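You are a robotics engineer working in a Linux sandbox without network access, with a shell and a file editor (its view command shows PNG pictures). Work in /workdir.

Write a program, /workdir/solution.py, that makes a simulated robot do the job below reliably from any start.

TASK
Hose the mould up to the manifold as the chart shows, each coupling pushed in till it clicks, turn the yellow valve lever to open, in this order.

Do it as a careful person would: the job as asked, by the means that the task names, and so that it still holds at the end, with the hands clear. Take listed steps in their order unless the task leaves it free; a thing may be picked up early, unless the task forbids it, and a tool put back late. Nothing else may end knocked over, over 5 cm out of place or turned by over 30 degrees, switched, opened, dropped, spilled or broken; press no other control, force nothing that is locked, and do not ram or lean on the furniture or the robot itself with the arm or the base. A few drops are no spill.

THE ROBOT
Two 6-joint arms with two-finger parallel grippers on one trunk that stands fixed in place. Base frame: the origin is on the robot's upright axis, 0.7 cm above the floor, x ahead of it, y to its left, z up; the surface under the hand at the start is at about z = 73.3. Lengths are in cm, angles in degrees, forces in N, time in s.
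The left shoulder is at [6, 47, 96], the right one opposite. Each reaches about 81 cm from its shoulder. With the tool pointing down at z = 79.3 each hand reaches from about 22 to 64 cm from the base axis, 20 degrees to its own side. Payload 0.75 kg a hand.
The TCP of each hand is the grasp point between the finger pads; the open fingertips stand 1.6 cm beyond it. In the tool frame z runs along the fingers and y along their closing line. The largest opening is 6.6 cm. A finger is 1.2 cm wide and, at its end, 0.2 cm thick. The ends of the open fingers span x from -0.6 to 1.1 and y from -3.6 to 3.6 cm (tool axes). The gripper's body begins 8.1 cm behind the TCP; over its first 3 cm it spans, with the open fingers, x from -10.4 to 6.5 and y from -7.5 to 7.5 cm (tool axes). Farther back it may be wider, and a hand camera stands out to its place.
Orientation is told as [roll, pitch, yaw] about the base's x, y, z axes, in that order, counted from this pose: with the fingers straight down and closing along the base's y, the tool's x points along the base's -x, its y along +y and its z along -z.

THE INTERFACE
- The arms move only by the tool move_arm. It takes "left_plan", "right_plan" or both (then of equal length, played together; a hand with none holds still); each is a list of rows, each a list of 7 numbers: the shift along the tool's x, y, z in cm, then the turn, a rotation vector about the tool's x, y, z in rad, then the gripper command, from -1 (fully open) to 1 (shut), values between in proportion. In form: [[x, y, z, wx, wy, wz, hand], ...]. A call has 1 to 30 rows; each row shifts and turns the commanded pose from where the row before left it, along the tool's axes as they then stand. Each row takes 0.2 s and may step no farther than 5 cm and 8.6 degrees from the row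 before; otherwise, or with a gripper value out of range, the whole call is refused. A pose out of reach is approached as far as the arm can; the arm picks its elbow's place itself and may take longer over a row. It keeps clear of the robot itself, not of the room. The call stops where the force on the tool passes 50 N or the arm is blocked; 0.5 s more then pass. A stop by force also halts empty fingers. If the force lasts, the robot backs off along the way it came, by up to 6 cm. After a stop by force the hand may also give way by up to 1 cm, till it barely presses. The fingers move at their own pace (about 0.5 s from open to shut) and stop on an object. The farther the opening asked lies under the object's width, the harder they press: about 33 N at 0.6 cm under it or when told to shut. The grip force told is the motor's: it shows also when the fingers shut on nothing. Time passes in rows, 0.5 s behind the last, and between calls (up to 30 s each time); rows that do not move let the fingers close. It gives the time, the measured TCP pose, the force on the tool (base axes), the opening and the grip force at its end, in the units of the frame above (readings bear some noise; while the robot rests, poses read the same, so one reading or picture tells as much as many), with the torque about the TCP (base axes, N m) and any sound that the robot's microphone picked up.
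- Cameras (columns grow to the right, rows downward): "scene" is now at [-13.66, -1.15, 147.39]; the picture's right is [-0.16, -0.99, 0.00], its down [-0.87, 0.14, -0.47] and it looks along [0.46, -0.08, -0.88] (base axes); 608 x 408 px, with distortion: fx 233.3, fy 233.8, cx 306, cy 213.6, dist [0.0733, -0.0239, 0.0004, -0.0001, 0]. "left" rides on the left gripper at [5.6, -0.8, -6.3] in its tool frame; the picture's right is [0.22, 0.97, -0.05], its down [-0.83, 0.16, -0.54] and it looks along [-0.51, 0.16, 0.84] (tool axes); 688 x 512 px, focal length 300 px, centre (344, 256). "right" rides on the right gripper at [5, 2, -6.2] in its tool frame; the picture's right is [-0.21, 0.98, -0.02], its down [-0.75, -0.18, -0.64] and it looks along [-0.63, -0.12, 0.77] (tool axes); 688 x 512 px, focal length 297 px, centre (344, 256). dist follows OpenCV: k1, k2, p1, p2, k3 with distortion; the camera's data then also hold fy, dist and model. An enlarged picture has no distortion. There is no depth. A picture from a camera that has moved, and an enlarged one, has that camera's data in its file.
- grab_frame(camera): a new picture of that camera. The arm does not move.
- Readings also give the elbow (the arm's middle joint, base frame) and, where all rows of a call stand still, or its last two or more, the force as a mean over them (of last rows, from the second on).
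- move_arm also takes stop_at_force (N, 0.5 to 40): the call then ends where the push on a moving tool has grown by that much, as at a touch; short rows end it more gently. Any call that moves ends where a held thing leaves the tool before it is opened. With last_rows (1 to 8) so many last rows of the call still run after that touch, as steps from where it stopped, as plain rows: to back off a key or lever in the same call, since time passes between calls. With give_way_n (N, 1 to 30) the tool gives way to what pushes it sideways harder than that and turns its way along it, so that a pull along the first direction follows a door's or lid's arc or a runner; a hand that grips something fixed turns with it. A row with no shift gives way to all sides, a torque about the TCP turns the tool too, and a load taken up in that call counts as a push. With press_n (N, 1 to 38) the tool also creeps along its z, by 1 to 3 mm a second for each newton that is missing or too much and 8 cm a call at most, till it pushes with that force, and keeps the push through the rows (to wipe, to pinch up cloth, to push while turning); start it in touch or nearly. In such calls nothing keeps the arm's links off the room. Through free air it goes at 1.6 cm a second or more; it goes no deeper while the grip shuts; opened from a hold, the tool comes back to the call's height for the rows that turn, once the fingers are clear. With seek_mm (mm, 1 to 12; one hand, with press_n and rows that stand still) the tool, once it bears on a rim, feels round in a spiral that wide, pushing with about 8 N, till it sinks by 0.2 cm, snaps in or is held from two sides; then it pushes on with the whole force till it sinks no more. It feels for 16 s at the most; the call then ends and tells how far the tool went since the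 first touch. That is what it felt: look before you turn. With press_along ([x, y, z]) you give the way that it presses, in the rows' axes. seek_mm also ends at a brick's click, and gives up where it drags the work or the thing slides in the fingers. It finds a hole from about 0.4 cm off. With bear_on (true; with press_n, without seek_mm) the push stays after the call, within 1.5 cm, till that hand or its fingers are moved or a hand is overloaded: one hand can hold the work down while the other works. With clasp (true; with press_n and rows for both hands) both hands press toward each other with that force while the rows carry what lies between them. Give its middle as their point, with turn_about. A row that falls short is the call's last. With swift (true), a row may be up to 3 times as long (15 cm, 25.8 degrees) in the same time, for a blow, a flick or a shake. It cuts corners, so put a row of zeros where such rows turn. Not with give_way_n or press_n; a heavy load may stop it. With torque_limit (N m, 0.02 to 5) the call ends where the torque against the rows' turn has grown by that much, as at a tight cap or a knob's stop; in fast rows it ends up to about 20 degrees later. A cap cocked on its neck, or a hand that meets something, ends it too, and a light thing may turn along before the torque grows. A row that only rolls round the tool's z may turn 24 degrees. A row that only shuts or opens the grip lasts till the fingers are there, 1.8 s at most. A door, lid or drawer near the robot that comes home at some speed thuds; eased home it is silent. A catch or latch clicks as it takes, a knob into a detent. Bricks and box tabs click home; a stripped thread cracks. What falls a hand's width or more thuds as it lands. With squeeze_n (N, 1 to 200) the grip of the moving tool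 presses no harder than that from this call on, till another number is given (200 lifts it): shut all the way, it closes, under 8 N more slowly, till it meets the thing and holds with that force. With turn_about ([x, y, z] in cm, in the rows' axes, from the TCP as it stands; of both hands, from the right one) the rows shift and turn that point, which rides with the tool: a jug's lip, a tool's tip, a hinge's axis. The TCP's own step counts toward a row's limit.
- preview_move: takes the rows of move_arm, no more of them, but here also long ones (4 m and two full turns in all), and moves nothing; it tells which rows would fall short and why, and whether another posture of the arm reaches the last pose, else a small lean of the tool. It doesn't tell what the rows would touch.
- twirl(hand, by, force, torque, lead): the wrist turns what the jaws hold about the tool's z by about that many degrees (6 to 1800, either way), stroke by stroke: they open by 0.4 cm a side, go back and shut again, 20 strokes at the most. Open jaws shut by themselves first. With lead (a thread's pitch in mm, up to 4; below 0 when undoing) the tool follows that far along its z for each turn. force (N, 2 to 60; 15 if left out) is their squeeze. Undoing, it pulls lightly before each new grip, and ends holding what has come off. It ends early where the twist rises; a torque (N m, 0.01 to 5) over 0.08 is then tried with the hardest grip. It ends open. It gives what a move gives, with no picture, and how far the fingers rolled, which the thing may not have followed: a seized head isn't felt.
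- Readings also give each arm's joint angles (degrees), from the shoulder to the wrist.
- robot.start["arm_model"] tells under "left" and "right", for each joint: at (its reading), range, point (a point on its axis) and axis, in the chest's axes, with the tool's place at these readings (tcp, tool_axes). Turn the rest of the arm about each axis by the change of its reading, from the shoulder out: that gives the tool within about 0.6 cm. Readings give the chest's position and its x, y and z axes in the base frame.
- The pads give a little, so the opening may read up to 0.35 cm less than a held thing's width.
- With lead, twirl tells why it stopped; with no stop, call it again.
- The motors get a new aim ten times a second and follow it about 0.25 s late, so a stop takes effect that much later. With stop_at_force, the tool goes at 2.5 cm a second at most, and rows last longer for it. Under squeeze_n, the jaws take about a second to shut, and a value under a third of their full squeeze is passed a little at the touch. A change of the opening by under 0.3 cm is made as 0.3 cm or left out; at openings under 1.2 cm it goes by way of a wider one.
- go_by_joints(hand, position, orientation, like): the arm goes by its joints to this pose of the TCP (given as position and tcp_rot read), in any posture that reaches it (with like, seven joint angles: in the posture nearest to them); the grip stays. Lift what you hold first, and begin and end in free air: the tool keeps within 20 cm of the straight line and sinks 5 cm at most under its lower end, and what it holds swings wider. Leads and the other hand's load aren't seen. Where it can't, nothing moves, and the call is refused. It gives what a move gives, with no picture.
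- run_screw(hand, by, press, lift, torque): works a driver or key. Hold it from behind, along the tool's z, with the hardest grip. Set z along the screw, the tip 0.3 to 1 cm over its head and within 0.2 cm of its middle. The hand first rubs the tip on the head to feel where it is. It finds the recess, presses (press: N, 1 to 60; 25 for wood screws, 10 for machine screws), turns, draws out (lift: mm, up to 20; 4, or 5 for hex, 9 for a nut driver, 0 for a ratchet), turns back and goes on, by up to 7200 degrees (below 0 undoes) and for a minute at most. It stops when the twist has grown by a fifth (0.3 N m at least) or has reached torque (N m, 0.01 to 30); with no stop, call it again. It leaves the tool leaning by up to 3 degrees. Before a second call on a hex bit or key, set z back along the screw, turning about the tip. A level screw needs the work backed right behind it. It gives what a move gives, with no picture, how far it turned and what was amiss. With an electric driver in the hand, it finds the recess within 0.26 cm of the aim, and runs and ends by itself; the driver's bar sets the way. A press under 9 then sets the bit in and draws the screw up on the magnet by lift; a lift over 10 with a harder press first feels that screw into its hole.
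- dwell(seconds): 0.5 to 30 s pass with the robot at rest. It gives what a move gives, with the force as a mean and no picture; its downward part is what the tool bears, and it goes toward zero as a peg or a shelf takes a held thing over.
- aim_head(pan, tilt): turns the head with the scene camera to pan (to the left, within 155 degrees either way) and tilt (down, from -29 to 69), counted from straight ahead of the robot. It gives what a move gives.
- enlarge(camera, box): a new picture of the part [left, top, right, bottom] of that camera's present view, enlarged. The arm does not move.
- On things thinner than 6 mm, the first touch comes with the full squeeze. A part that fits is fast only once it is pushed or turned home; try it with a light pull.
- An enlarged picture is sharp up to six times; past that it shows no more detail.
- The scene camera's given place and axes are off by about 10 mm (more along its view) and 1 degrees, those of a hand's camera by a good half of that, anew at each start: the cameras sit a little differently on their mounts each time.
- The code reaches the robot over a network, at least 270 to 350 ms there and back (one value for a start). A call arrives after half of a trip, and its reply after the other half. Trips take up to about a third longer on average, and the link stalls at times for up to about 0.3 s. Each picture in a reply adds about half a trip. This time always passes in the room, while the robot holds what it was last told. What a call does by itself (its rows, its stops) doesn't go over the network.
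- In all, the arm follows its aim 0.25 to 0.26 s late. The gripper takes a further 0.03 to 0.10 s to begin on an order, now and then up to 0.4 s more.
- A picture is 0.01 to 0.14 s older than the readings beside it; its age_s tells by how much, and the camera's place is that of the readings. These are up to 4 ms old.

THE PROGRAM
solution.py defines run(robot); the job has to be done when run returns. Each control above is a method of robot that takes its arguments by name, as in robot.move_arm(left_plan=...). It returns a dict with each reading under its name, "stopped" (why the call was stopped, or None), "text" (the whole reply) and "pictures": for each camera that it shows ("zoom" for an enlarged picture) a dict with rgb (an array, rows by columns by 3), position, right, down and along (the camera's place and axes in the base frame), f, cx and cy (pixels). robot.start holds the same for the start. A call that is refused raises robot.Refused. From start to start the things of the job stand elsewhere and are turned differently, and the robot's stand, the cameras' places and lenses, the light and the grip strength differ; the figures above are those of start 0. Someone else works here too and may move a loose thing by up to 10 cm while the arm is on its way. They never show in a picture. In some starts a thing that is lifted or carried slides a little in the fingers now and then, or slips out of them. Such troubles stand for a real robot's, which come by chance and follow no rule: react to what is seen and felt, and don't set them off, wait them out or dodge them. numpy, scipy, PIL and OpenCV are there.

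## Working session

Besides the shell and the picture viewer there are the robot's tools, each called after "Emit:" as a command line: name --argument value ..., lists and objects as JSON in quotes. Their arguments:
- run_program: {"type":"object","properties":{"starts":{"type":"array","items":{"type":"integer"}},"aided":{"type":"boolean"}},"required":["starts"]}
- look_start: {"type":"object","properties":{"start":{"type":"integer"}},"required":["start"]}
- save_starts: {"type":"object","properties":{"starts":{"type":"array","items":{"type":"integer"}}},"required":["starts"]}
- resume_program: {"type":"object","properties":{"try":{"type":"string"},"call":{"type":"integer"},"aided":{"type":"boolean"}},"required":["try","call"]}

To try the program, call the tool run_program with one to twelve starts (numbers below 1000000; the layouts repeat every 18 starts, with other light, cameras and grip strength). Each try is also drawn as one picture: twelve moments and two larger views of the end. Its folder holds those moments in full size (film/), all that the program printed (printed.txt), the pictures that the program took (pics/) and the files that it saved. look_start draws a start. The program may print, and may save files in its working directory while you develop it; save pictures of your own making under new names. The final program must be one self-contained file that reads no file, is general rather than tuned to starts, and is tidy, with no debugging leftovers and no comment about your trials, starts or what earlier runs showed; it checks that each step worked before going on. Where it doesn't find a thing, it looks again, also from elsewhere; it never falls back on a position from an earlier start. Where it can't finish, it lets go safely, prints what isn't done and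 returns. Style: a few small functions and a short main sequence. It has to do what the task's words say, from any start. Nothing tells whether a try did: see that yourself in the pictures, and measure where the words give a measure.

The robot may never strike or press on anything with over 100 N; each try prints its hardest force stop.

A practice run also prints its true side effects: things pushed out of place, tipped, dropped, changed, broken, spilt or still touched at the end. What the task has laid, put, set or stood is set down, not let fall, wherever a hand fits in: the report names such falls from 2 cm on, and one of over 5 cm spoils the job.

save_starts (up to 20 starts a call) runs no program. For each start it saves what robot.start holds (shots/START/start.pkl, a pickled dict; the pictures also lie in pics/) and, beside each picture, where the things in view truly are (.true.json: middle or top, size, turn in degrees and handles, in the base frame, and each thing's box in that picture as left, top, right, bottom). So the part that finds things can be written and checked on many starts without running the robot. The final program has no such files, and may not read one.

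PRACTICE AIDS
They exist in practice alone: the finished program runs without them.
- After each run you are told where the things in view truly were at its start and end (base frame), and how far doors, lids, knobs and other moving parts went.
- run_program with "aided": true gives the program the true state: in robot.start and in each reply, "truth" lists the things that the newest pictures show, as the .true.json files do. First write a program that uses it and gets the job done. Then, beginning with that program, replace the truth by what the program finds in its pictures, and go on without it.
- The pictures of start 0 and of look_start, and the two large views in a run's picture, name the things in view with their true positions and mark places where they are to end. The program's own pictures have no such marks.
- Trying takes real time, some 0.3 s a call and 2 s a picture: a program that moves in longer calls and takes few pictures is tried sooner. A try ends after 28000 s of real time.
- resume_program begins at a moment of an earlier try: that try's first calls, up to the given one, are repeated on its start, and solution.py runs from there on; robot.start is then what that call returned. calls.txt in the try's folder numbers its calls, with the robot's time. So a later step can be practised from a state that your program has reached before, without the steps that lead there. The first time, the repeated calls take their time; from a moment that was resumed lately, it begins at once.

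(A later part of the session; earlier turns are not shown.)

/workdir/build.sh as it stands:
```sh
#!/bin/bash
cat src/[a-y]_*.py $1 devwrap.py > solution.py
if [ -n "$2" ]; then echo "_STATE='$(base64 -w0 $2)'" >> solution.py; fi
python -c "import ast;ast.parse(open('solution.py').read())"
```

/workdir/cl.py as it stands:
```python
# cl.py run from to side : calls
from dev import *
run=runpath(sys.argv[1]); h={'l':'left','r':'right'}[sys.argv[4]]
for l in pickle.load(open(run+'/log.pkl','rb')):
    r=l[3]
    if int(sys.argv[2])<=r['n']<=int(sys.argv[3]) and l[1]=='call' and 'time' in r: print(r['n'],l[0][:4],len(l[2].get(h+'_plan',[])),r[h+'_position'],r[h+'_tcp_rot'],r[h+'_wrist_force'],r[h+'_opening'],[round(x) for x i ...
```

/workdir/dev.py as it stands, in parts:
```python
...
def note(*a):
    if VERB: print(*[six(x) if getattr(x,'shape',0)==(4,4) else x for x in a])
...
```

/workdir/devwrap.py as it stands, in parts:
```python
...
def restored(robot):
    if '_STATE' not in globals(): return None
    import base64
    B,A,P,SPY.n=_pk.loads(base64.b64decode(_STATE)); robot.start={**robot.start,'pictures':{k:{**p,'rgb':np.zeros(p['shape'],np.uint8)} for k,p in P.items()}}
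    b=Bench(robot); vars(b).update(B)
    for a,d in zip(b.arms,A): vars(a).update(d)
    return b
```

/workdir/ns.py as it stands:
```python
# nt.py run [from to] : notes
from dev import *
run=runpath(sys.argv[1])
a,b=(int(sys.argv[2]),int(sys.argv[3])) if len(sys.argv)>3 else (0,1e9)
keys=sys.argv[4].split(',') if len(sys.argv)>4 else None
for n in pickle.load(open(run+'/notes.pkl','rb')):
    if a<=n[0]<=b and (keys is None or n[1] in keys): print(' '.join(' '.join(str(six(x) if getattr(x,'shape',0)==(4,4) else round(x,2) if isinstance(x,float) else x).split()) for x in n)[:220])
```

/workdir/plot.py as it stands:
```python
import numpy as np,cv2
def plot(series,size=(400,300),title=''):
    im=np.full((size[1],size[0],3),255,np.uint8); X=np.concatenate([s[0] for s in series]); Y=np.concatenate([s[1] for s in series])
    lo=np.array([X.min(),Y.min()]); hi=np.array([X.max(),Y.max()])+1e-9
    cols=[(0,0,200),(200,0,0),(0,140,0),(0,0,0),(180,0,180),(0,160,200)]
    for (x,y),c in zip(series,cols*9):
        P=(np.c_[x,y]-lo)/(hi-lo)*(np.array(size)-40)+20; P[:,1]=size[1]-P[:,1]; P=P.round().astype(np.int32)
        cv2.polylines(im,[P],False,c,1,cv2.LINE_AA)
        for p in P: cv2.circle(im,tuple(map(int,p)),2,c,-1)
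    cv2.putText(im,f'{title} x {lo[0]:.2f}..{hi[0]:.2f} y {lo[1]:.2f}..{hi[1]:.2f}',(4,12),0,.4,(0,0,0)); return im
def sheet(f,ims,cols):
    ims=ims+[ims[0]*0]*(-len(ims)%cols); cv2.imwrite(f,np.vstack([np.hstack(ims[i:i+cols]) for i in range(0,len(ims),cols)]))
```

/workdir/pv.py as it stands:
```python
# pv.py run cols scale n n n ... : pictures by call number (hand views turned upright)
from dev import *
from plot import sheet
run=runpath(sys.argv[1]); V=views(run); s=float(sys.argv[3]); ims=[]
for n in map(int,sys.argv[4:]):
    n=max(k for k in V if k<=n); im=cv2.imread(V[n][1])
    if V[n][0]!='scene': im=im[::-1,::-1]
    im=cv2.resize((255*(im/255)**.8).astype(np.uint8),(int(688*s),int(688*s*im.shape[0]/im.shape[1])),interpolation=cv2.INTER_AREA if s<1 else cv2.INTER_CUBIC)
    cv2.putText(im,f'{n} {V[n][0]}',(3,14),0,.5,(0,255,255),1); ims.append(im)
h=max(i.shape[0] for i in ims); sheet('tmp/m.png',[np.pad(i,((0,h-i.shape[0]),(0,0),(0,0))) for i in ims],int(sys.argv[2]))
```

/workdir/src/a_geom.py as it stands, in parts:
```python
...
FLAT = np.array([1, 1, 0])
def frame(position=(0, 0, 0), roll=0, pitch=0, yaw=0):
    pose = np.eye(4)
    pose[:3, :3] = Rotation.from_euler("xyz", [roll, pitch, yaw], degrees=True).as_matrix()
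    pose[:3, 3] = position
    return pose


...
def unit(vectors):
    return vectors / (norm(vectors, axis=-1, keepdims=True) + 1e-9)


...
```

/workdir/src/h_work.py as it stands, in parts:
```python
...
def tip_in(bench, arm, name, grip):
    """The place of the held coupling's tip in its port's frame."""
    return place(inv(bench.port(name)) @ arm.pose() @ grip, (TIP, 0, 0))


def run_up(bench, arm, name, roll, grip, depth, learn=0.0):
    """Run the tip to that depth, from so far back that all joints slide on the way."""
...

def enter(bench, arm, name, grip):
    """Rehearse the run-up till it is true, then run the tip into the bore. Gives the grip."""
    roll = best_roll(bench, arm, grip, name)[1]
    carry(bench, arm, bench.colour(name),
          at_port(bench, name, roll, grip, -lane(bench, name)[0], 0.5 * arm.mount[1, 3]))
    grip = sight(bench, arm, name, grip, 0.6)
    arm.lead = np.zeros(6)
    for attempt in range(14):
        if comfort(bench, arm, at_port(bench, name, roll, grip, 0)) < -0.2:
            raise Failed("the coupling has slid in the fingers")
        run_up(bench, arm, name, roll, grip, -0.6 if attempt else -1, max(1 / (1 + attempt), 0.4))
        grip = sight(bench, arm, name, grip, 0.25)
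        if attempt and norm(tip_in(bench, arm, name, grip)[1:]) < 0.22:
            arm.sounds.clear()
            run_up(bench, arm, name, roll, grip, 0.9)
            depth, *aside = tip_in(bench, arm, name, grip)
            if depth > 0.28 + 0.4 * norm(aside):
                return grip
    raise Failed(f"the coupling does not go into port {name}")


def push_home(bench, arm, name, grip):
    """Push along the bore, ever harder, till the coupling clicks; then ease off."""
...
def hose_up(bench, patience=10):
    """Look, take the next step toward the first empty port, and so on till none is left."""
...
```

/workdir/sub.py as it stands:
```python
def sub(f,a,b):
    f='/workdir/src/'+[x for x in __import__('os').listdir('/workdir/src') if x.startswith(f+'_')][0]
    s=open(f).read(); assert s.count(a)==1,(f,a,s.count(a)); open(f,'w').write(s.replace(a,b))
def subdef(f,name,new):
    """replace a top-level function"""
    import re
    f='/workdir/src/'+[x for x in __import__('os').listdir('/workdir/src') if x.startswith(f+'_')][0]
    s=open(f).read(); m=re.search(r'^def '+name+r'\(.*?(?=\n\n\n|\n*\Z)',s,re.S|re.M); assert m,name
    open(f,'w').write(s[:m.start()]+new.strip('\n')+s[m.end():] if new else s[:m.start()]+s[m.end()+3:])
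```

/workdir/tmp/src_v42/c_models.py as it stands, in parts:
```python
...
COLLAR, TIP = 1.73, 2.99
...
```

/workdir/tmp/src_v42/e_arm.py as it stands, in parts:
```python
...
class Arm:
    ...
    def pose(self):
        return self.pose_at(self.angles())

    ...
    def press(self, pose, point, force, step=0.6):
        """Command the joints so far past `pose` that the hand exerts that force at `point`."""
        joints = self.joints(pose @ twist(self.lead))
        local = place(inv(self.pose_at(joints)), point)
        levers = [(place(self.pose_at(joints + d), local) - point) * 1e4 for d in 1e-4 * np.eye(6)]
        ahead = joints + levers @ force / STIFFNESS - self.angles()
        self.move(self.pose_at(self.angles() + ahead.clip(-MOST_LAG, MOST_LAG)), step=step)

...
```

Emit:
run_program --starts '[8,35]' --aided true

```text
start 8: the program ran to its end; ended at 293 s after 153 calls; force stops 0; side effects: none; picture: runs/045_start8/film.png
truly, at the start (base frame, cm): black hose middle [31.4, 28.9, 73.9]; black coupling middle [41.8, 36.4, 74.2], turned -73.0 degrees; black coupling middle [41.4, 22.7, 74.2], turned -97.0 degrees; red hose middle [28.5, -4.4, 73.8]; red coupling middle [35.8, 9.4, 74.2], turned -75.0 degrees; red coupling middle [41.9, -9.1, 74.2], turned -53.0 degrees; blue hose middle [36.2, -35.0, 73.8]; blue coupling middle [42.5, -24.7, 74.2], turned -73.0 degrees; blue coupling middle [50.1, -39.6, 74.2], turned -85.0 degrees; yellow valve lever middle [52.5, 13.2, 83.3], turned to 0.0 degrees (shut 0.0, open 90.0); steel mould middle [59.8, -13.0, 78.6], turned -145.0 degrees
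truly, at the end (base frame, cm): black hose middle [31.0, 11.2, 74.1]; black coupling middle [39.0, 21.9, 74.2], turned -55.0 degrees; black coupling middle [41.8, 8.4, 74.2], turned -69.0 degrees; red hose middle [28.5, -4.4, 73.8]; red coupling middle [35.8, 9.4, 74.2], turned -73.0 degrees; red coupling middle [41.9, -9.1, 74.2], turned -54.0 degrees; blue hose middle [36.2, -35.0, 73.8]; blue coupling middle [42.5, -24.7, 74.2], turned -73.0 degrees; blue coupling middle [50.1, -39.6, 74.2], turned -85.0 degrees; yellow valve lever middle [52.5, 13.2, 83.3], turned to 0.0 degrees (shut 0.0, open 90.0)
truly, parts that move: yellow valve lever turns from 0 (shut) to 90 (open) degrees: 0 at the start, 0 to 0 on the way, 0 at the end
no hose is in port 2, 1, 3, RETURN, FLOW, 4

start 35: the program ran to its end; ended at 558 s after 293 calls; force stops 0; side effects: none; picture: runs/045_start35/film.png
truly, at the start (base frame, cm): black hose middle [24.7, 20.9, 75.0]; black coupling middle [36.2, 21.1, 75.3], turned -110.0 degrees; black coupling middle [33.2, 17.5, 75.3], turned -79.0 degrees; red hose middle [34.0, -14.0, 74.9]; red coupling middle [39.4, 2.6, 75.3], turned -55.0 degrees; red coupling middle [47.8, -19.2, 75.3], turned -55.0 degrees; blue hose middle [33.1, -40.1, 75.0]; blue coupling middle [41.1, -32.3, 75.3], turned -77.0 degrees; blue coupling middle [44.3, -38.5, 75.3], turned -51.0 degrees; yellow valve lever middle [50.5, 8.9, 84.4], turned to 0.0 degrees (shut 0.0, open 90.0)
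truly, at the end (base frame, cm): black hose middle [43.8, -5.3, 78.3]; black coupling middle [54.6, -6.4, 80.0], turned -120.0 degrees; black coupling middle [52.1, -11.6, 80.0], turned -116.0 degrees; red hose middle [35.5, -14.0, 74.9]; red coupling middle [45.3, -2.4, 75.3], turned -78.0 degrees; red coupling middle [48.0, -18.6, 75.4], turned -62.0 degrees; blue hose middle [45.6, -7.6, 80.1]; blue coupling middle [57.4, -1.6, 80.1], turned -118.0 degrees; blue coupling middle [45.3, -23.4, 75.5], turned -178.0 degrees; yellow valve lever middle [50.5, 8.9, 84.4], turned to 0.0 degrees (shut 0.0, open 90.0)
truly, parts that move: yellow valve lever turns from 0 (shut) to 90 (open) degrees: 0 at the start, 0 to 0 on the way, 0 at the end
Port 2: the black coupling was not gripped.
Port 2: the black coupling is not where it was seen.
Port 2: the coupling did not click in port 2.
Port 2: the coupling did not click in port 2.
no hose is in port 2, RETURN, FLOW, 4
```

```bash
cd /workdir; python su.py 45; python ns.py 45.8 0 999 SHIFT,PLAN | cut -c1-170; python ns.py 45.35 100 999 PLAN,down,opening,in,refit,FAILED,SNAP | grep -v "in [134RF]" | cut -c1-140
```

```text
045_start35 @48 1 r0.8 t10 F32 | @84 shift black l t22 | @104 3 r0.4 t10 runs7/3 F28 | @148 shift black l t22 op3.35 FAIL coupling was not gripped | @165 shift black l t22 | @188 2 r1.0 t16 FAIL is not where it was seen | @211 2 r1.0 t16 runs7/3 F72 STOP FAIL did not click in port 2 | @267 ? dn4 [-0.6 0.4 0.1] F8 FAIL did not click in port 2
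045_start8 @48 shift black l t16 | @70 shift black l t10 | @90 shift black l t10 | @110 shift black l t10 | @130 shift black l t22
54 PLAN black 2 right -0.34 [-0.4 0. -0.85 0. 10. 0. ] (False, np.False_, np.True_, np.float64(21.097036611013632))
54 SHIFT black 2 left [-0.4 0. -0.85 0. 16. 0. ] [40.87 22.64 73.74 -0.12 2.73 -4.95] [ 42. 0. 74.41 0. 0. -20. ]
74 PLAN black 2 right 0.01 [-0.4 0. -0.85 0. 22. 0. ] (False, np.False_, np.True_, np.float64(10.144738901051472))
74 SHIFT black 2 left [-0.4 0. -0.85 0. 10. 0. ] [ 42.42 0.39 73.95 -0.04 3.38 -25.32] [43.5 3. 74.41 0. 0. 50. ]
94 PLAN black 2 right -0.35 [-0.4 0. -0.85 0. 10. 0. ] (np.False_, np.False_, np.True_, np.float64(7.767290629770609))
94 SHIFT black 2 left [-0.4 0. -0.85 0. 10. 0. ] [44.47 3.37 73.93 -0.02 3.21 -0.6 ] [43.5 4.5 74.41 0. 0. 50. ]
114 PLAN black 2 right -0.34 [-0.4 0. -0.85 0. 10. 0. ] (False, np.False_, np.True_, np.float64(7.736470617723793))
114 SHIFT black 2 left [-0.4 0. -0.85 0. 10. 0. ] [44.42 4.79 73.92 -0.09 3.28 8.85] [43.5 6. 74.41 0. 0. 50. ]
134 PLAN black 2 right -0.35 [-0.4 0. -0.85 0. 10. 0. ] (False, np.False_, np.True_, np.float64(8.166562699749747))
134 SHIFT black 2 left [-0.4 0. -0.85 0. 22. 0. ] [44.16 6.29 73.86 0.17 4.1 16.65] [40.5 7.5 74.41 0. 0. 50. ]
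104 SNAP
106 in 2 0.18 [ 1.34 -0.24 -0. -0. 0.03 -0.83]
108 PLAN black 3 right 0.43 [-0.4 0. -0.85 0. 10. 0. ] (False, np.False_, np.False_, np.float64(15.816600710356049))
110 refit 0.95
112 refit 0.95
114 refit 0.89
116 down [ 31.68 4.67 75.19 0.03 -0. -22.15] [-0.11 -0.07 -0.07 -0. 0. 0.01] [-2.3, -3.1, 5.9]
117 opening 1.66
119 refit 0.55
122 refit 0.54
125 refit 0.55
130 refit 0.55
135 refit 0.52
148 SNAP
150 in 2 0.2 [ 1.32 -0.24 -0. -0. 0.01 -0.5 ]
152 PLAN black 2 right -0.29 [-0.4 0. -0.85 0. 10. 0. ] (False, np.False_, np.True_, np.float64(20.95476122163985))
154 refit 0.91
156 refit 0.85
158 refit 0.85
160 down [37.07 17.69 75.23 0.01 0.13 86.36] [-0.02 -0.35 1.17 -0.02 0.02 0.01] [1.8, -1.8, 3.9]
161 opening 3.35
161 FAILED the black coupling was not gripped
165 SNAP
167 in 2 0.18 [ 1.33 -0.24 -0. -0. 0.03 -0.76]
169 PLAN black 2 right -0.29 [-0.4 0. -0.85 0. 10. 0. ] (False, np.False_, np.True_, np.float64(20.957063143318877))
171 refit 0.9
173 refit 0.87
175 refit 0.88
177 down [37.08 17.67 75.24 0.02 0.33 86.35] [ 0.11 -0.13 0.94 -0.02 0.02 0.01] [0.3, -2.8, 3.7]
179 down [37.08 17.67 75.24 0.02 0.33 86.35] [ 0.07 -0.18 0.46 -0.01 0.01 0. ] [1.8, -2.1, 3.9]
180 opening 1.66
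188 SNAP
190 in 2 0.18 [ 1.34 -0.24 -0. -0. 0.02 -0.57]
192 PLAN black 2 right 0.96 [-0.4 0. -0.85 0. 16. 0. ] (False, np.False_, np.False_, np.float64(14.64024466553087))
194 refit 0.93
196 refit 0.93
198 refit 0.91
200 down [32.03 5. 75.29 -0.09 4.3 57.89] [-0.17 0.19 -0. -0. 0. 0. ] [-6.8, -11.8, 4.4]
201 opening 1.66
203 refit 0.27
207 FAILED the black coupling is not where it was seen
211 SNAP
213 in 2 0.18 [ 1.33 -0.24 -0. -0. 0.02 -0.61]
215 PLAN black 2 right 1.0 [-0.4 0. -0.85 0. 16. 0. ] (False, np.False_, np.False_, np.float64(14.427539624820064))
217 refit 0.93
219 refit 0.93
221 refit 0.94
223 down [32.41 5.26 75.25 0.01 0.36 60.72] [-0.08 0.08 -0.03 -0. -0. 0. ] [-5.9, -11.9, 4.1]
224 opening 1.64
226 refit 0.48
229 refit 0.53
232 refit 0.55
237 refit 0.45
242 refit 0.55
263 FAILED the coupling did not click in port 2
267 SNAP
269 in 2 0.49 [ 1.13 -0.02 0. -0. -0.04 1.38]
271 refit 0.66
273 refit 0.54
275 refit 0.41
277 down [ 53.83 -6.09 79.74 0.28 16.01 -20.71] [-0.67 0.68 -0.12 0.01 0.01 -0. ] [-14.5, -7.3, 4.3]
279 down [ 53.83 -6.09 79.74 0.28 16.01 -20.71] [-0.71 0.24 -0.1 -0. 0.01 -0. ] [-17.8, -10.2, 7.1]
281 down [ 53.83 -6.09 79.74 0.28 16.01 -20.71] [-0.69 0.06 -0.01 -0.01 0.01 -0. ] [-21.5, -10.6, 6.0]
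283 down [ 53.83 -6.09 79.74 0.28 16.01 -20.71] [-0.58 0.41 0.09 -0. 0. -0.01] [-19.4, -10.6, 8.1]
284 opening 1.67
286 FAILED the coupling did not click in port 2
290 SNAP
292 in 2 0.49 [ 1.17 -0. -0. -0. 0.07 -1.28]
```

```bash
cd /workdir; python ns.py 45.35 224 290 sight,run,push,STOP,heard | cut -c1-130; python cl.py 45.35 236 266 r | cut -c1-130 | awk 'NR<5||NR>19'; rm -f tmp/m.png; python pv.py 45.35 3 0.6 203 226 232 237 242 269
```

```text
226 sight [-0.48 -0.02 -0.71 0.13 16.6 0.45] [ 53.93 -9.36 80.05 -0.11 0.06 -27.52] 86
228 run -1 [-2.4 -0.21 -1.01 23.08 0.63 0.49] [-10.8, -10.1, 2.6]
229 sight [-0.48 -0.01 -0.69 0.12 16.8 0.41] [ 53.92 -9.37 80.03 -0.19 -0.01 -27.68] 92
231 run -0.6 [-0.72 0.04 -0.08 23.64 0.05 0.39] [-11.1, -7.8, 2.2]
232 sight [-0.48 -0.02 -0.71 0.08 16.08 0.28] [ 53.92 -9.37 80.04 -0.31 -0.01 -27.69] 94
234 run 0.9 [ 0.07 0.54 -0.19 23.92 0.26 1.02] [-16.2, -9.2, 1.6]
236 run -0.6 [-0.36 0.05 -0.1 23.94 -0.07 -0.18] [-12.6, -10.2, 1.6]
237 sight [-0.48 -0.01 -0.71 0.05 15.99 0.17] [ 53.91 -9.37 80.07 -0.3 -0.05 -27.69] 88
239 run 0.9 [ 0.09 0.46 -0.3 23.92 0.37 0.89] [-16.2, -9.7, 1.9]
241 run -0.6 [-0.4 -0.13 -0.13 24.23 -0. 0.25] [-12.8, -10.3, 2.0]
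242 sight [-0.47 -0.02 -0.71 0.03 16.14 0.1 ] [ 53.89 -9.33 80.04 -0.36 -0.09 -27.68] 84
244 run 0.9 [ 0.39 0.04 -0.08 23.56 0.53 -0.12] [-17.0, -12.5, 3.3]
245 push 8 [ 0.78 0.01 -0.13 23.38 0.56 -0.06] [-14.1, -1.2, 3.3]
246 push 12 [ 0.93 -0.01 -0.12 23.2 0.59 0.2 ] [-27.3, -7.2, 4.1]
247 push 16 [ 1.01 -0.01 -0.14 22.99 0.52 0.05] [-30.4, -8.5, 5.2]
248 push 20 [ 1.04 -0.01 -0.13 22.79 0.45 0.2 ] [-31.2, -8.8, 3.7]
249 push 24 [ 1.06 -0.01 -0.14 22.78 0.35 0.2 ] [-31.0, -9.0, 5.2]
250 push 28 [ 1.11 0.03 -0.12 22.56 0.18 0.35] [-22.5, -0.9, 3.8]
251 push 32 [ 1.18 0.02 -0.13 22.51 -0.22 0.55] [-24.3, -2.7, 5.1]
252 push 36 [ 1.2 0.02 -0.13 22.4 -0.41 0.73] [-31.3, -8.1, 3.7]
253 push 40 [ 1.2 0.01 -0.12 22.29 -0.49 0.7 ] [-34.6, -11.8, 3.4]
254 push 44 [ 1.21 0.02 -0.12 22.17 -0.68 0.88] [-31.3, -8.3, 2.4]
255 push 48 [ 1.25 0.03 -0.11 22. -1.27 1.15] [-27.0, -4.1, 2.6]
256 push 52 [ 1.25 0.03 -0.11 21.78 -1.44 1.3 ] [-28.4, -5.2, 1.6]
257 push 56 [ 1.25 0.04 -0.11 21.76 -1.64 1.4 ] [-30.3, -7.5, 1.1]
258 push 60 [ 1.26 0.04 -0.11 21.64 -1.83 1.57] [-29.8, -5.6, 1.6]
259 push 64 [ 1.27 0.04 -0.1 21.52 -2.02 1.64] [-35.4, -11.1, 0.3]
260 push 68 [ 1.29 0.05 -0.1 21.38 -2.4 1.72] [-28.7, -4.3, 1.9]
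261 push 72 [ 1.3 0.07 -0.09 21.34 -2.7 1.82] [-28.9, -2.8, 4.3]
264 STOP [None, "row 1 (row 1: the arm can't take that pose from this posture; short by 0.0 cm and 3.0 degrees)"]
285 push 8 [ 0.79 0.55 -1.12 0.06 16.5 6.9 ] [-28.4, -8.5, 8.5]
236 move 9 [52.73, -5.54, 80.99] [25.4, -15.2, -35.4] [-12.6, -10.2, 1.6] 1.64 [44, 48, 0, 68, -15, 37, 86] 
238 move 3 [51.02, -4.89, 81.32] [25.9, -15.6, -35.4] [12.0, 12.7, -6.7] 1.64 [46, 46, 0, 72, -18, 35, 90] 
239 move 11 [53.3, -5.46, 80.83] [25.3, -14.8, -34.2] [-16.2, -9.7, 1.9] 1.64 [44, 49, 0, 67, -13, 37, 83] 
240 move 4 [51.06, -4.82, 81.25] [26.2, -15.3, -35.8] [11.4, 12.7, -5.7] 1.64 [46, 46, 0, 72, -18, 35, 90] 
257 move 2 [54.09, -6.31, 80.92] [23.3, -17.3, -33.2] [-30.3, -7.5, 1.1] 1.66 [43, 50, 0, 65, -16, 39, 83] 
258 move 2 [54.1, -6.32, 80.91] [23.2, -17.5, -33.0] [-29.8, -5.6, 1.6] 1.66 [43, 50, 0, 65, -16, 39, 83] 
259 move 2 [54.1, -6.32, 80.91] [23.1, -17.7, -32.9] [-35.4, -11.1, 0.3] 1.66 [43, 50, 0, 65, -16, 39, 83] 
260 move 2 [54.12, -6.32, 80.89] [23.0, -18.1, -32.8] [-28.7, -4.3, 1.9] 1.66 [44, 50, 0, 65, -17, 39, 83] 
261 move 2 [54.13, -6.31, 80.89] [23.0, -18.4, -32.7] [-28.9, -2.8, 4.3] 1.66 [44, 50, 0, 65, -17, 39, 83] 
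262 move 11 [54.09, -6.25, 80.94] [23.3, -18.4, -32.9] [2.8, 4.6, 11.3] 1.66 [44, 50, 0, 65, -18, 39, 84] 
263 move 6 [54.0, -6.26, 80.97] [24.8, -19.4, -34.3] [28.6, 20.2, -1.0] 1.64 [44, 49, 0, 68, -21, 37, 88] 
264 move 1 [53.55, -5.78, 80.94] [24.6, -19.4, -33.5] [-5.8, -4.4, -0.2] 3.8 [45, 49, 0, 68, -20, 37, 87] 
265 move 8 [50.48, -6.08, 83.26] [26.7, -20.0, -35.5] [11.1, 12.2, -6.6] 4.03 [47, 41, 0, 78, -26, 34, 96] 
266 move 6 [50.39, -6.22, 93.86] [25.9, -20.1, -35.6] [2.6, 3.4, -6.5] 4.03 [47, 33, 0, 70, -20, 49, 88] 
```

View /workdir/tmp/m.png

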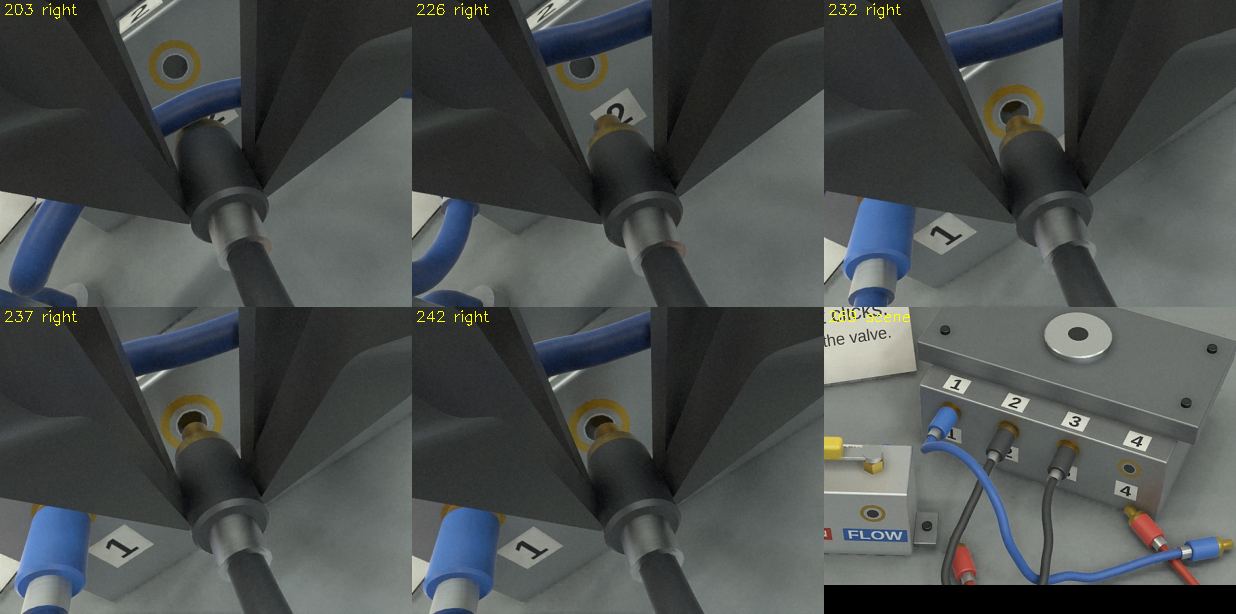

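```bash
cd /workdir; cat > m8.py <<'EOF'


def push_home(bench, arm, name, grip):
    port = bench.port(name)
    start, entered = inv(port) @ arm.pose(), tip_in(bench, arm, name, grip)[0]
    for i in range(24):
        force, roll = PLAN(i)
        advance = tip_in(bench, arm, name, grip)[0] - entered
        with suppress(Stopped):
            arm.press(port @ frame((advance, 0, 0), roll) @ start, port[:3, 3], force * port[:3, 0])
        note('push', force, roll, inv(port) @ arm.pose() @ grip @ frame((TIP, 0, 0)), arm['wrist_force'], arm['opening'])  #DEV
        if "snap" in arm.sounds or arm.reply["stopped"] or norm(arm["wrist_force"]) > 45:
            break
    print(arm.sounds, i)
    raise KeyError

def PLAN(i): return min(8 + 4 * i, 40), max(0, i - 5) * 1.5

def run(robot):
    bench = restored(robot)
    with suppress(KeyError): hose_up(bench, 1)
EOF
./build.sh m8.py runs/045_start35/state211.pkl
```

```text
(no output)
```

Emit:
resume_program --try "045_start35" --call 211

```text
start 35: the program ran to its end; ended at 526 s after 60 calls; force stops 0; side effects: wt black hose a is still touched; wt blue hose is still touched; picture: runs/046_start35/film.png
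truly, at the start (base frame, cm): black hose middle [24.7, 20.9, 75.0]; black coupling middle [36.2, 21.1, 75.3], turned -110.0 degrees; black coupling middle [33.2, 17.5, 75.3], turned -79.0 degrees; red hose middle [34.0, -14.0, 74.9]; red coupling middle [39.4, 2.6, 75.3], turned -55.0 degrees; red coupling middle [47.8, -19.2, 75.3], turned -55.0 degrees; blue hose middle [33.1, -40.1, 75.0]; blue coupling middle [41.1, -32.3, 75.3], turned -77.0 degrees; blue coupling middle [44.3, -38.5, 75.3], turned -51.0 degrees; yellow valve lever middle [50.5, 8.9, 84.4], turned to 0.0 degrees (shut 0.0, open 90.0)
truly, at the end (base frame, cm): black hose middle [44.1, -5.0, 78.0]; black coupling middle [54.8, -6.6, 80.0], turned -117.0 degrees; black coupling middle [52.1, -11.6, 80.0], turned -116.0 degrees; red hose middle [35.7, -14.2, 74.9]; red coupling middle [45.4, -2.5, 75.3], turned -78.0 degrees; red coupling middle [48.0, -18.7, 75.3], turned -58.0 degrees; blue hose middle [51.2, -9.4, 80.4]; blue coupling middle [57.3, -1.6, 80.1], turned -119.0 degrees; blue coupling middle [44.2, -23.8, 75.5], turned 168.0 degrees; yellow valve lever middle [50.5, 8.9, 84.4], turned to 0.0 degrees (shut 0.0, open 90.0); steel mould middle [61.3, -13.2, 79.7], turned -118.0 degrees; hose chart middle [75.6, 21.5, 86.9], turned -82.0 degrees
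truly, parts that move: yellow valve lever turns from 0 (shut) to 90 (open) degrees: 0 at the start, 0 to 0 on the way, 0 at the end
['snap'] 6
```

```bash
cd /workdir; python ns.py 46 0 999 run,push,STOP,heard | cut -c1-130
```

```text
228 run -1 [-2.33 -0.22 -0.98 22.96 0.61 0.55] [-12.5, -10.9, 2.3]
231 run -0.6 [-1. 0.02 -0.06 23.77 0.13 0.33] [-13.1, -9.1, 1.6]
234 run 0.9 [ 0.13 0.44 -0.22 23.95 0.23 1. ] [-15.7, -10.0, 1.6]
236 run -0.6 [-0.41 -0. -0.08 24.06 -0.12 -0.08] [-12.8, -9.8, 1.4]
239 run 0.9 [ 0.15 0.2 -0.21 23.9 0.43 0.3 ] [-18.7, -12.3, 5.0]
241 run -0.6 [-0.39 -0.13 -0.16 24.29 -0.16 -0.1 ] [-11.3, -7.9, 2.5]
244 run 0.9 [ 0.2 0.1 -0.08 23.87 0.58 0.19] [-16.9, -10.8, 2.8]
246 run -0.6 [-0.36 -0.07 0.04 24.08 0.12 -0.06] [-12.2, -10.0, 1.8]
249 run 0.9 [ 0.08 0.4 -0.22 23.64 0.48 0.56] [-14.7, -8.4, 2.8]
251 run -0.6 [-0.47 -0.04 -0.01 24.05 0.09 0.05] [-11.5, -9.5, 2.0]
254 run 0.9 [ 0.19 0.11 -0.1 23.82 0.66 0.3 ] [-18.0, -12.0, 5.2]
256 run -0.6 [-0.26 0.07 -0.05 23.9 -0.08 -0.27] [-11.6, -11.1, 1.2]
259 run 0.9 [ 0.2 0.11 -0.14 23.7 0.53 -0.04] [-19.0, -11.8, 5.1]
261 run -0.6 [-0.57 -0.02 -0.09 23.91 0.07 -0.19] [-8.6, -6.0, 1.9]
264 run 0.9 [ 0.35 0.04 -0.09 23.86 0.4 -0. ] [-15.5, -10.2, 2.3]
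265 push 8 0.0 [ 0.74 -0.03 -0.12 23.86 0.31 0.2 ] [-10.2, 1.6, 1.1] 1.64
266 push 12 0.0 [ 0.88 -0.02 -0.12 23.68 0.34 0.56] [-23.4, -4.8, 2.3] 1.64
267 push 16 0.0 [ 0.96 -0.02 -0.12 23.2 0.41 0.35] [-27.6, -7.3, 4.6] 1.64
268 push 20 0.0 [ 1.02 -0.03 -0.12 23.17 0.21 0.45] [-23.2, -2.3, 3.9] 1.64
269 push 24 0.0 [ 1.03 -0.01 -0.14 23.06 0.12 0.53] [-29.4, -7.3, 2.3] 1.64
270 push 28 0.0 [ 1.13 0. -0.12 22.91 -0.37 0.8 ] [-17.1, 3.0, 1.5] 1.64
271 heard snap
271 push 32 1.5 [ 1.46 0.07 -0.16 24.01 -0.92 0.77] [-11.4, 10.3, 7.0] 1.64
```

```bash
cd /workdir; cat > tmp/ed.py <<'EOF'
from sub import *
sub('h','''            depth, *aside = tip_in(bench, arm, name, grip)
            if depth > 0.28 + 0.4 * norm(aside):''','''            if norm(tip_in(bench, arm, name, grip)[1:]) < 0.25:
                arm.press(arm.pose(), bench.port(name)[:3, 3], 5 * bench.port(name)[:3, 0])
            depth, *aside = tip_in(bench, arm, name, grip)
            note('nudge', depth, *aside)  #DEV
            if depth > 0.33 + 0.4 * norm(aside):''')
EOF
PYTHONPATH=. python tmp/ed.py; sed -i 's/max(0, i - 5) \* 1.5/max(0, i - 12) * 1.0/' m8.py; ./build.sh m8.py runs/045_start35/state211.pkl
```

```text
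(no output)
```

Emit:
resume_program --try "045_start35" --call 211

```text
start 35: the program ran to its end; ended at 518 s after 58 calls; force stops 0; side effects: wt black hose a is still touched; wt blue hose is still touched; picture: runs/047_start35/film.png
truly, at the start (base frame, cm): black hose middle [24.7, 20.9, 75.0]; black coupling middle [36.2, 21.1, 75.3], turned -110.0 degrees; black coupling middle [33.2, 17.5, 75.3], turned -79.0 degrees; red hose middle [34.0, -14.0, 74.9]; red coupling middle [39.4, 2.6, 75.3], turned -55.0 degrees; red coupling middle [47.8, -19.2, 75.3], turned -55.0 degrees; blue hose middle [33.1, -40.1, 75.0]; blue coupling middle [41.1, -32.3, 75.3], turned -77.0 degrees; blue coupling middle [44.3, -38.5, 75.3], turned -51.0 degrees; yellow valve lever middle [50.5, 8.9, 84.4], turned to 0.0 degrees (shut 0.0, open 90.0)
truly, at the end (base frame, cm): black hose middle [43.6, -6.5, 78.4]; black coupling middle [54.6, -6.6, 80.0], turned -116.0 degrees; black coupling middle [52.1, -11.6, 80.0], turned -116.0 degrees; red hose middle [35.5, -14.1, 74.9]; red coupling middle [45.3, -2.4, 75.3], turned -78.0 degrees; red coupling middle [47.9, -18.6, 75.4], turned -63.0 degrees; blue hose middle [50.2, -9.6, 80.3]; blue coupling middle [57.3, -1.6, 80.1], turned -118.0 degrees; blue coupling middle [44.9, -23.4, 75.5], turned -176.0 degrees; yellow valve lever middle [50.5, 8.9, 84.4], turned to 0.0 degrees (shut 0.0, open 90.0); steel mould middle [61.3, -13.2, 79.7], turned -118.0 degrees; hose chart middle [75.6, 21.5, 86.9], turned -82.0 degrees
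truly, parts that move: yellow valve lever turns from 0 (shut) to 90 (open) degrees: 0 at the start, 0 to 0 on the way, 0 at the end
['snap'] 9
```

```bash
cd /workdir; python ns.py 47 0 999 run,nudge,push,STOP,heard | cut -c1-130
```

```text
228 run -1 [-2.39 -0.15 -0.96 23.18 0.76 0.54] [-12.6, -8.8, 2.3]
231 run -0.6 [-0.72 0.07 -0.11 23.85 0.02 0.7 ] [-12.5, -8.5, 1.7]
234 run 0.9 [ 0.11 0.48 -0.16 23.93 0.05 0.67] [-16.0, -9.7, 2.4]
234 nudge 0.11 0.48 -0.16
236 run -0.6 [-0.42 -0.01 -0.04 23.96 -0.19 -0.33] [-9.5, -7.6, 2.5]
239 run 0.9 [ 0.16 0.22 -0.21 23.84 0.19 0.2 ] [-19.1, -12.8, 5.5]
239 nudge 0.16 0.22 -0.21
241 run -0.6 [-0.4 -0.18 -0.17 23.96 -0.16 -0.28] [-11.8, -9.4, 1.8]
244 run -0.6 [-0.41 -0.08 0.05 23.87 0.13 -0.21] [-11.3, -9.4, 1.2]
247 run 0.9 [ 0.21 0.12 -0.14 23.65 0.43 0.12] [-17.0, -12.1, 3.8]
248 nudge 0.24 0.09 -0.18
250 run -0.6 [-0.47 0.12 -0.11 24.14 -0.17 0.14] [-12.2, -9.5, 2.5]
253 run 0.9 [ 0.14 0.29 -0.15 23.68 0.18 0.78] [-14.5, -8.9, 2.7]
253 nudge 0.14 0.29 -0.15
255 run -0.6 [-0.5 -0.09 0.01 23.82 -0.06 0.1 ] [-11.7, -9.1, 2.1]
258 run 0.9 [ 0.14 0.17 -0.07 23.87 0.28 0.46] [-15.7, -10.2, 2.2]
259 nudge 0.42 0.02 -0.14
260 push 8 0.0 [ 0.58 -0. -0.13 23.09 0.2 0.78] [-10.7, 2.2, 1.2] 1.64
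261 push 12 0.0 [ 0.84 -0.01 -0.14 22.88 -0.07 1.24] [-23.8, -4.1, 2.1] 1.64
262 push 16 0.0 [ 0.88 0. -0.14 22.78 -0.06 1.11] [-25.0, -6.7, 2.5] 1.64
263 push 20 0.0 [ 0.89 -0. -0.14 22.78 -0.06 1.11] [-17.5, 1.7, 2.9] 1.64
264 push 24 0.0 [ 0.96 0.01 -0.16 22.64 -0.44 1.39] [-24.1, -3.7, 2.1] 1.64
265 push 28 0.0 [ 1. 0.02 -0.16 22.44 -0.52 1.44] [-31.1, -8.2, 3.2] 1.64
266 push 32 0.0 [ 1.01 0.02 -0.16 22.44 -0.52 1.44] [-26.0, -4.6, 4.1] 1.64
267 push 36 0.0 [ 1.25 0.04 -0.13 21.95 -1.36 1.95] [-19.3, 0.9, 1.7] 1.64
268 push 40 0.0 [ 1.27 0.04 -0.13 21.85 -1.45 2.03] [-33.4, -11.6, 1.5] 1.64
269 heard snap
269 push 40 0.0 [ 1.29 0.04 -0.13 21.66 -1.42 2.08] [-33.9, -10.3, 1.0] 1.64
```

```bash
cd /workdir; cat > tmp/ed.py <<'EOF'
from sub import *
sub('h','''            arm.sounds.clear()
            run_up(bench, arm, name, roll, grip, 0.9)
            if norm(tip_in(bench, arm, name, grip)[1:]) < 0.25:
                arm.press(arm.pose(), bench.port(name)[:3, 3], 5 * bench.port(name)[:3, 0])
            depth, *aside = tip_in(bench, arm, name, grip)
            note('nudge', depth, *aside)  #DEV
            if depth > 0.33 + 0.4 * norm(aside):
                return grip
''','''            if run_in(bench, arm, name, roll, grip):
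                return grip
''')
sub('h','''def enter(bench''','''def run_in(bench, arm, name, roll, grip):
    """Run the tip into the bore and nudge it on. Tells whether it went in.

    The arm is stiff only outward from its shoulder: across that, a deep run slides off.
    """
    port = bench.port(name)
    outward = unit((port[:3, 3] - arm.shoulder) * FLAT) @ port[:3, 0]
    arm.sounds.clear()
    run_up(bench, arm, name, roll, grip, np.clip(1.8 * outward ** 2, 0.2, 0.9))
    if norm(tip_in(bench, arm, name, grip)[1:]) < 0.25:
        arm.press(arm.pose(), port[:3, 3], 5 * port[:3, 0])
    depth, *aside = tip_in(bench, arm, name, grip)
    note('nudge', depth, *aside)  #DEV
    return depth > 0.33 + 0.4 * norm(aside)


def enter(bench''')
EOF
PYTHONPATH=. python tmp/ed.py; sed -i 's/^def PLAN.*/def PLAN(i): return min(8 + 4 * i, 20), max(0, i - 5) * 1.0/' m8.py; ./build.sh m8.py runs/045_start35/state211.pkl
```

```text
(no output)
```

Emit:
resume_program --try "045_start35" --call 211

```text
start 35: the program ran to its end; ended at 497 s after 53 calls; force stops 0; side effects: wt black hose a is still touched; wt blue hose is still touched; picture: runs/048_start35/film.png
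truly, at the start (base frame, cm): black hose middle [24.7, 20.9, 75.0]; black coupling middle [36.2, 21.1, 75.3], turned -110.0 degrees; black coupling middle [33.2, 17.5, 75.3], turned -79.0 degrees; red hose middle [34.0, -14.0, 74.9]; red coupling middle [39.4, 2.6, 75.3], turned -55.0 degrees; red coupling middle [47.8, -19.2, 75.3], turned -55.0 degrees; blue hose middle [33.1, -40.1, 75.0]; blue coupling middle [41.1, -32.3, 75.3], turned -77.0 degrees; blue coupling middle [44.3, -38.5, 75.3], turned -51.0 degrees; yellow valve lever middle [50.5, 8.9, 84.4], turned to 0.0 degrees (shut 0.0, open 90.0)
truly, at the end (base frame, cm): black hose middle [44.1, -4.8, 77.8]; black coupling middle [54.5, -6.4, 79.9], turned -118.0 degrees; black coupling middle [52.1, -11.6, 80.0], turned -116.0 degrees; red hose middle [35.6, -14.3, 74.9]; red coupling middle [45.3, -2.4, 75.3], turned -78.0 degrees; red coupling middle [47.9, -19.1, 75.4], turned -55.0 degrees; blue hose middle [50.7, -10.6, 79.0]; blue coupling middle [57.3, -1.6, 80.1], turned -118.0 degrees; blue coupling middle [44.3, -26.2, 75.5], turned 173.0 degrees; yellow valve lever middle [50.5, 8.9, 84.4], turned to 0.0 degrees (shut 0.0, open 90.0); steel mould middle [61.3, -13.2, 79.7], turned -118.0 degrees; hose chart middle [75.6, 21.5, 86.9], turned -82.0 degrees
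truly, parts that move: yellow valve lever turns from 0 (shut) to 90 (open) degrees: 0 at the start, 0 to 0 on the way, 0 at the end
[] 23
```

```bash
cd /workdir; python ns.py 48 0 999 run,nudge,push,STOP,heard | cut -c1-130
```

```text
228 run -1 [-2.35 -0.17 -0.96 23.21 0.66 0.55] [-10.9, -6.9, 2.5]
231 run -0.6 [-0.93 0.02 -0.16 23.78 0.14 0.73] [-12.8, -8.5, 1.6]
234 run 0.28 [ 0.09 0.25 -0.18 23.86 0.18 0.05] [-17.1, -11.6, 3.9]
234 nudge 0.09 0.25 -0.18
236 run -0.6 [-0.44 0.05 -0.14 24.02 0.04 -0.22] [-11.7, -9.7, 1.7]
239 run 0.28 [ 0.26 0.08 -0.19 23.66 0.19 -0.07] [-13.1, -9.2, 2.5]
240 nudge 0.58 0.03 -0.15
241 push 8 0.0 [ 0.78 0.03 -0.13 23.35 0.05 -0.23] [-18.8, -4.6, 3.3] 1.64
242 push 12 0.0 [ 0.93 0.03 -0.16 22.87 0.12 -0.45] [-18.5, 1.1, 6.5] 1.64
243 push 16 0.0 [ 0.95 0.03 -0.17 22.78 0.13 -0.47] [-30.8, -8.9, 7.4] 1.64
244 push 20 0.0 [ 0.97 0.03 -0.15 22.75 -0.07 -0.37] [-21.0, 1.2, 5.6] 1.64
245 push 20 0.0 [ 0.97 0.03 -0.15 22.75 -0.07 -0.37] [-21.2, -1.1, 5.3] 1.64
246 push 20 0.0 [ 0.97 0.03 -0.15 22.75 -0.07 -0.37] [-23.3, -1.7, 5.5] 1.64
247 push 20 1.0 [ 1.03 0.08 -0.22 23.33 -0.15 -0.23] [-11.8, 8.1, 7.5] 1.66
248 push 20 2.0 [ 1.04 0.09 -0.23 24.19 -0.28 -0.03] [-14.2, 7.9, 9.2] 1.66
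249 push 20 3.0 [ 1.05 0.11 -0.25 25.34 -0.45 0.14] [-14.1, 5.5, 8.6] 1.66
250 push 20 4.0 [ 1.07 0.14 -0.27 26.04 -0.36 0.09] [-13.8, 7.0, 7.5] 1.66
251 push 20 5.0 [ 1.08 0.16 -0.28 27.32 -0.36 0.18] [-16.5, 5.8, 8.9] 1.66
252 push 20 6.0 [ 1.09 0.15 -0.29 28.42 -0.24 0.32] [-12.7, 7.1, 7.2] 1.66
253 push 20 7.0 [ 1.09 0.16 -0.28 29.57 -0.43 0.68] [-11.0, 9.6, 7.6] 1.66
254 push 20 8.0 [ 1.06 0.15 -0.29 30.46 -0.38 0.67] [-13.4, 7.1, 7.8] 1.66
255 push 20 9.0 [ 1.07 0.14 -0.28 31.52 -0.57 0.9 ] [-11.1, 8.3, 6.4] 1.66
256 push 20 10.0 [ 1.07 0.15 -0.29 32.41 -0.53 0.78] [-11.7, 8.1, 7.8] 1.66
257 push 20 11.0 [ 1.07 0.15 -0.29 33.67 -0.66 0.95] [-10.4, 9.2, 5.1] 1.66
258 push 20 12.0 [ 1.08 0.14 -0.29 34.45 -0.71 0.91] [-9.4, 9.9, 5.1] 1.66
259 push 20 13.0 [ 1.09 0.15 -0.29 35.45 -0.7 1.01] [-9.7, 8.5, 5.0] 1.66
260 push 20 14.0 [ 1.11 0.15 -0.28 36.68 -0.52 1.15] [-11.3, 8.0, 5.5] 1.66
261 push 20 15.0 [ 1.12 0.15 -0.29 37.46 -0.58 1. ] [-10.9, 8.3, 6.7] 1.64
262 push 20 16.0 [ 1.13 0.16 -0.29 38.54 -0.6 0.91] [-12.4, 5.1, 7.0] 1.66
263 push 20 17.0 [ 1.13 0.15 -0.3 39.56 -0.5 1. ] [-10.7, 7.4, 5.9] 1.64
264 push 20 18.0 [ 1.14 0.16 -0.29 40.63 -0.62 1. ] [-11.2, 5.9, 6.5] 1.64
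```

```bash
cd /workdir; sed -i 's/^def PLAN.*/def PLAN(i): return min(8 + 4 * i, 72), 1.5 * (i > 5) * (-1) ** i/' m8.py; ./build.sh m8.py runs/045_start35/state211.pkl
```

```text
(no output)
```

Emit:
resume_program --try "045_start35" --call 211

```text
start 35: the program ran to its end; ended at 492 s after 45 calls; force stops 0; side effects: wt black hose a is still touched; wt blue hose is still touched; picture: runs/049_start35/film.png
truly, at the start (base frame, cm): black hose middle [24.7, 20.9, 75.0]; black coupling middle [36.2, 21.1, 75.3], turned -110.0 degrees; black coupling middle [33.2, 17.5, 75.3], turned -79.0 degrees; red hose middle [34.0, -14.0, 74.9]; red coupling middle [39.4, 2.6, 75.3], turned -55.0 degrees; red coupling middle [47.8, -19.2, 75.3], turned -55.0 degrees; blue hose middle [33.1, -40.1, 75.0]; blue coupling middle [41.1, -32.3, 75.3], turned -77.0 degrees; blue coupling middle [44.3, -38.5, 75.3], turned -51.0 degrees; yellow valve lever middle [50.5, 8.9, 84.4], turned to 0.0 degrees (shut 0.0, open 90.0)
truly, at the end (base frame, cm): black hose middle [43.8, -6.0, 78.0]; black coupling middle [54.7, -6.5, 79.9], turned -117.0 degrees; black coupling middle [52.1, -11.6, 80.0], turned -116.0 degrees; red hose middle [35.5, -14.1, 74.9]; red coupling middle [45.3, -2.4, 75.3], turned -78.0 degrees; red coupling middle [47.9, -18.6, 75.4], turned -64.0 degrees; blue hose middle [50.1, -9.4, 80.1]; blue coupling middle [57.3, -1.6, 80.1], turned -118.0 degrees; blue coupling middle [44.7, -23.4, 75.5], turned -176.0 degrees; yellow valve lever middle [50.5, 8.9, 84.4], turned to 0.0 degrees (shut 0.0, open 90.0); steel mould middle [61.3, -13.2, 79.7], turned -118.0 degrees; hose chart middle [75.6, 21.5, 86.9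], turned -82.0 degrees
truly, parts that move: yellow valve lever turns from 0 (shut) to 90 (open) degrees: 0 at the start, 0 to 0 on the way, 0 at the end
['snap'] 10
```

```bash
cd /workdir; python ns.py 49 0 999 nudge,push,STOP,heard | cut -c1-130
```

```text
234 nudge 0.24 0.18 -0.19
239 nudge 0.15 0.12 -0.23
245 nudge 0.42 0.01 -0.13
246 push 8 0.0 [ 0.76 -0.02 -0.15 23.29 0.11 0.33] [-19.0, -6.0, 2.8] 1.66
247 push 12 -0.0 [ 0.96 -0.01 -0.13 23.01 0.15 0.37] [-25.9, -6.6, 5.8] 1.66
248 push 16 0.0 [ 1. -0. -0.13 23.1 0.14 0.29] [-16.6, 2.7, 5.7] 1.66
249 push 20 -0.0 [ 1.05 0.01 -0.16 22.97 -0.15 0.36] [-23.8, -1.0, 6.1] 1.66
250 push 24 0.0 [ 1.05 0.01 -0.16 22.95 -0.25 0.36] [-22.2, 0.1, 5.8] 1.66
251 push 28 -0.0 [ 1.15 0.01 -0.15 22.7 -0.72 0.71] [-28.5, -5.3, 5.2] 1.66
252 push 32 1.5 [ 1.21 0.09 -0.22 23.74 -0.97 0.67] [-21.8, 0.8, 8.3] 1.66
253 push 36 -1.5 [ 1.25 0.06 -0.21 21.25 -0.72 0.67] [-32.8, -9.2, 4.3] 1.66
254 push 40 1.5 [ 1.3 0.12 -0.2 23.49 -1.44 1.12] [-14.7, 5.9, 8.7] 1.66
255 push 44 -1.5 [ 1.3 0.08 -0.19 21.09 -1.21 0.84] [-36.4, -12.6, 2.4] 1.66
256 heard snap
256 push 48 1.5 [ 1.34 0.14 -0.2 23.15 -1.79 1.45] [-18.2, 5.5, 7.9] 1.66
```

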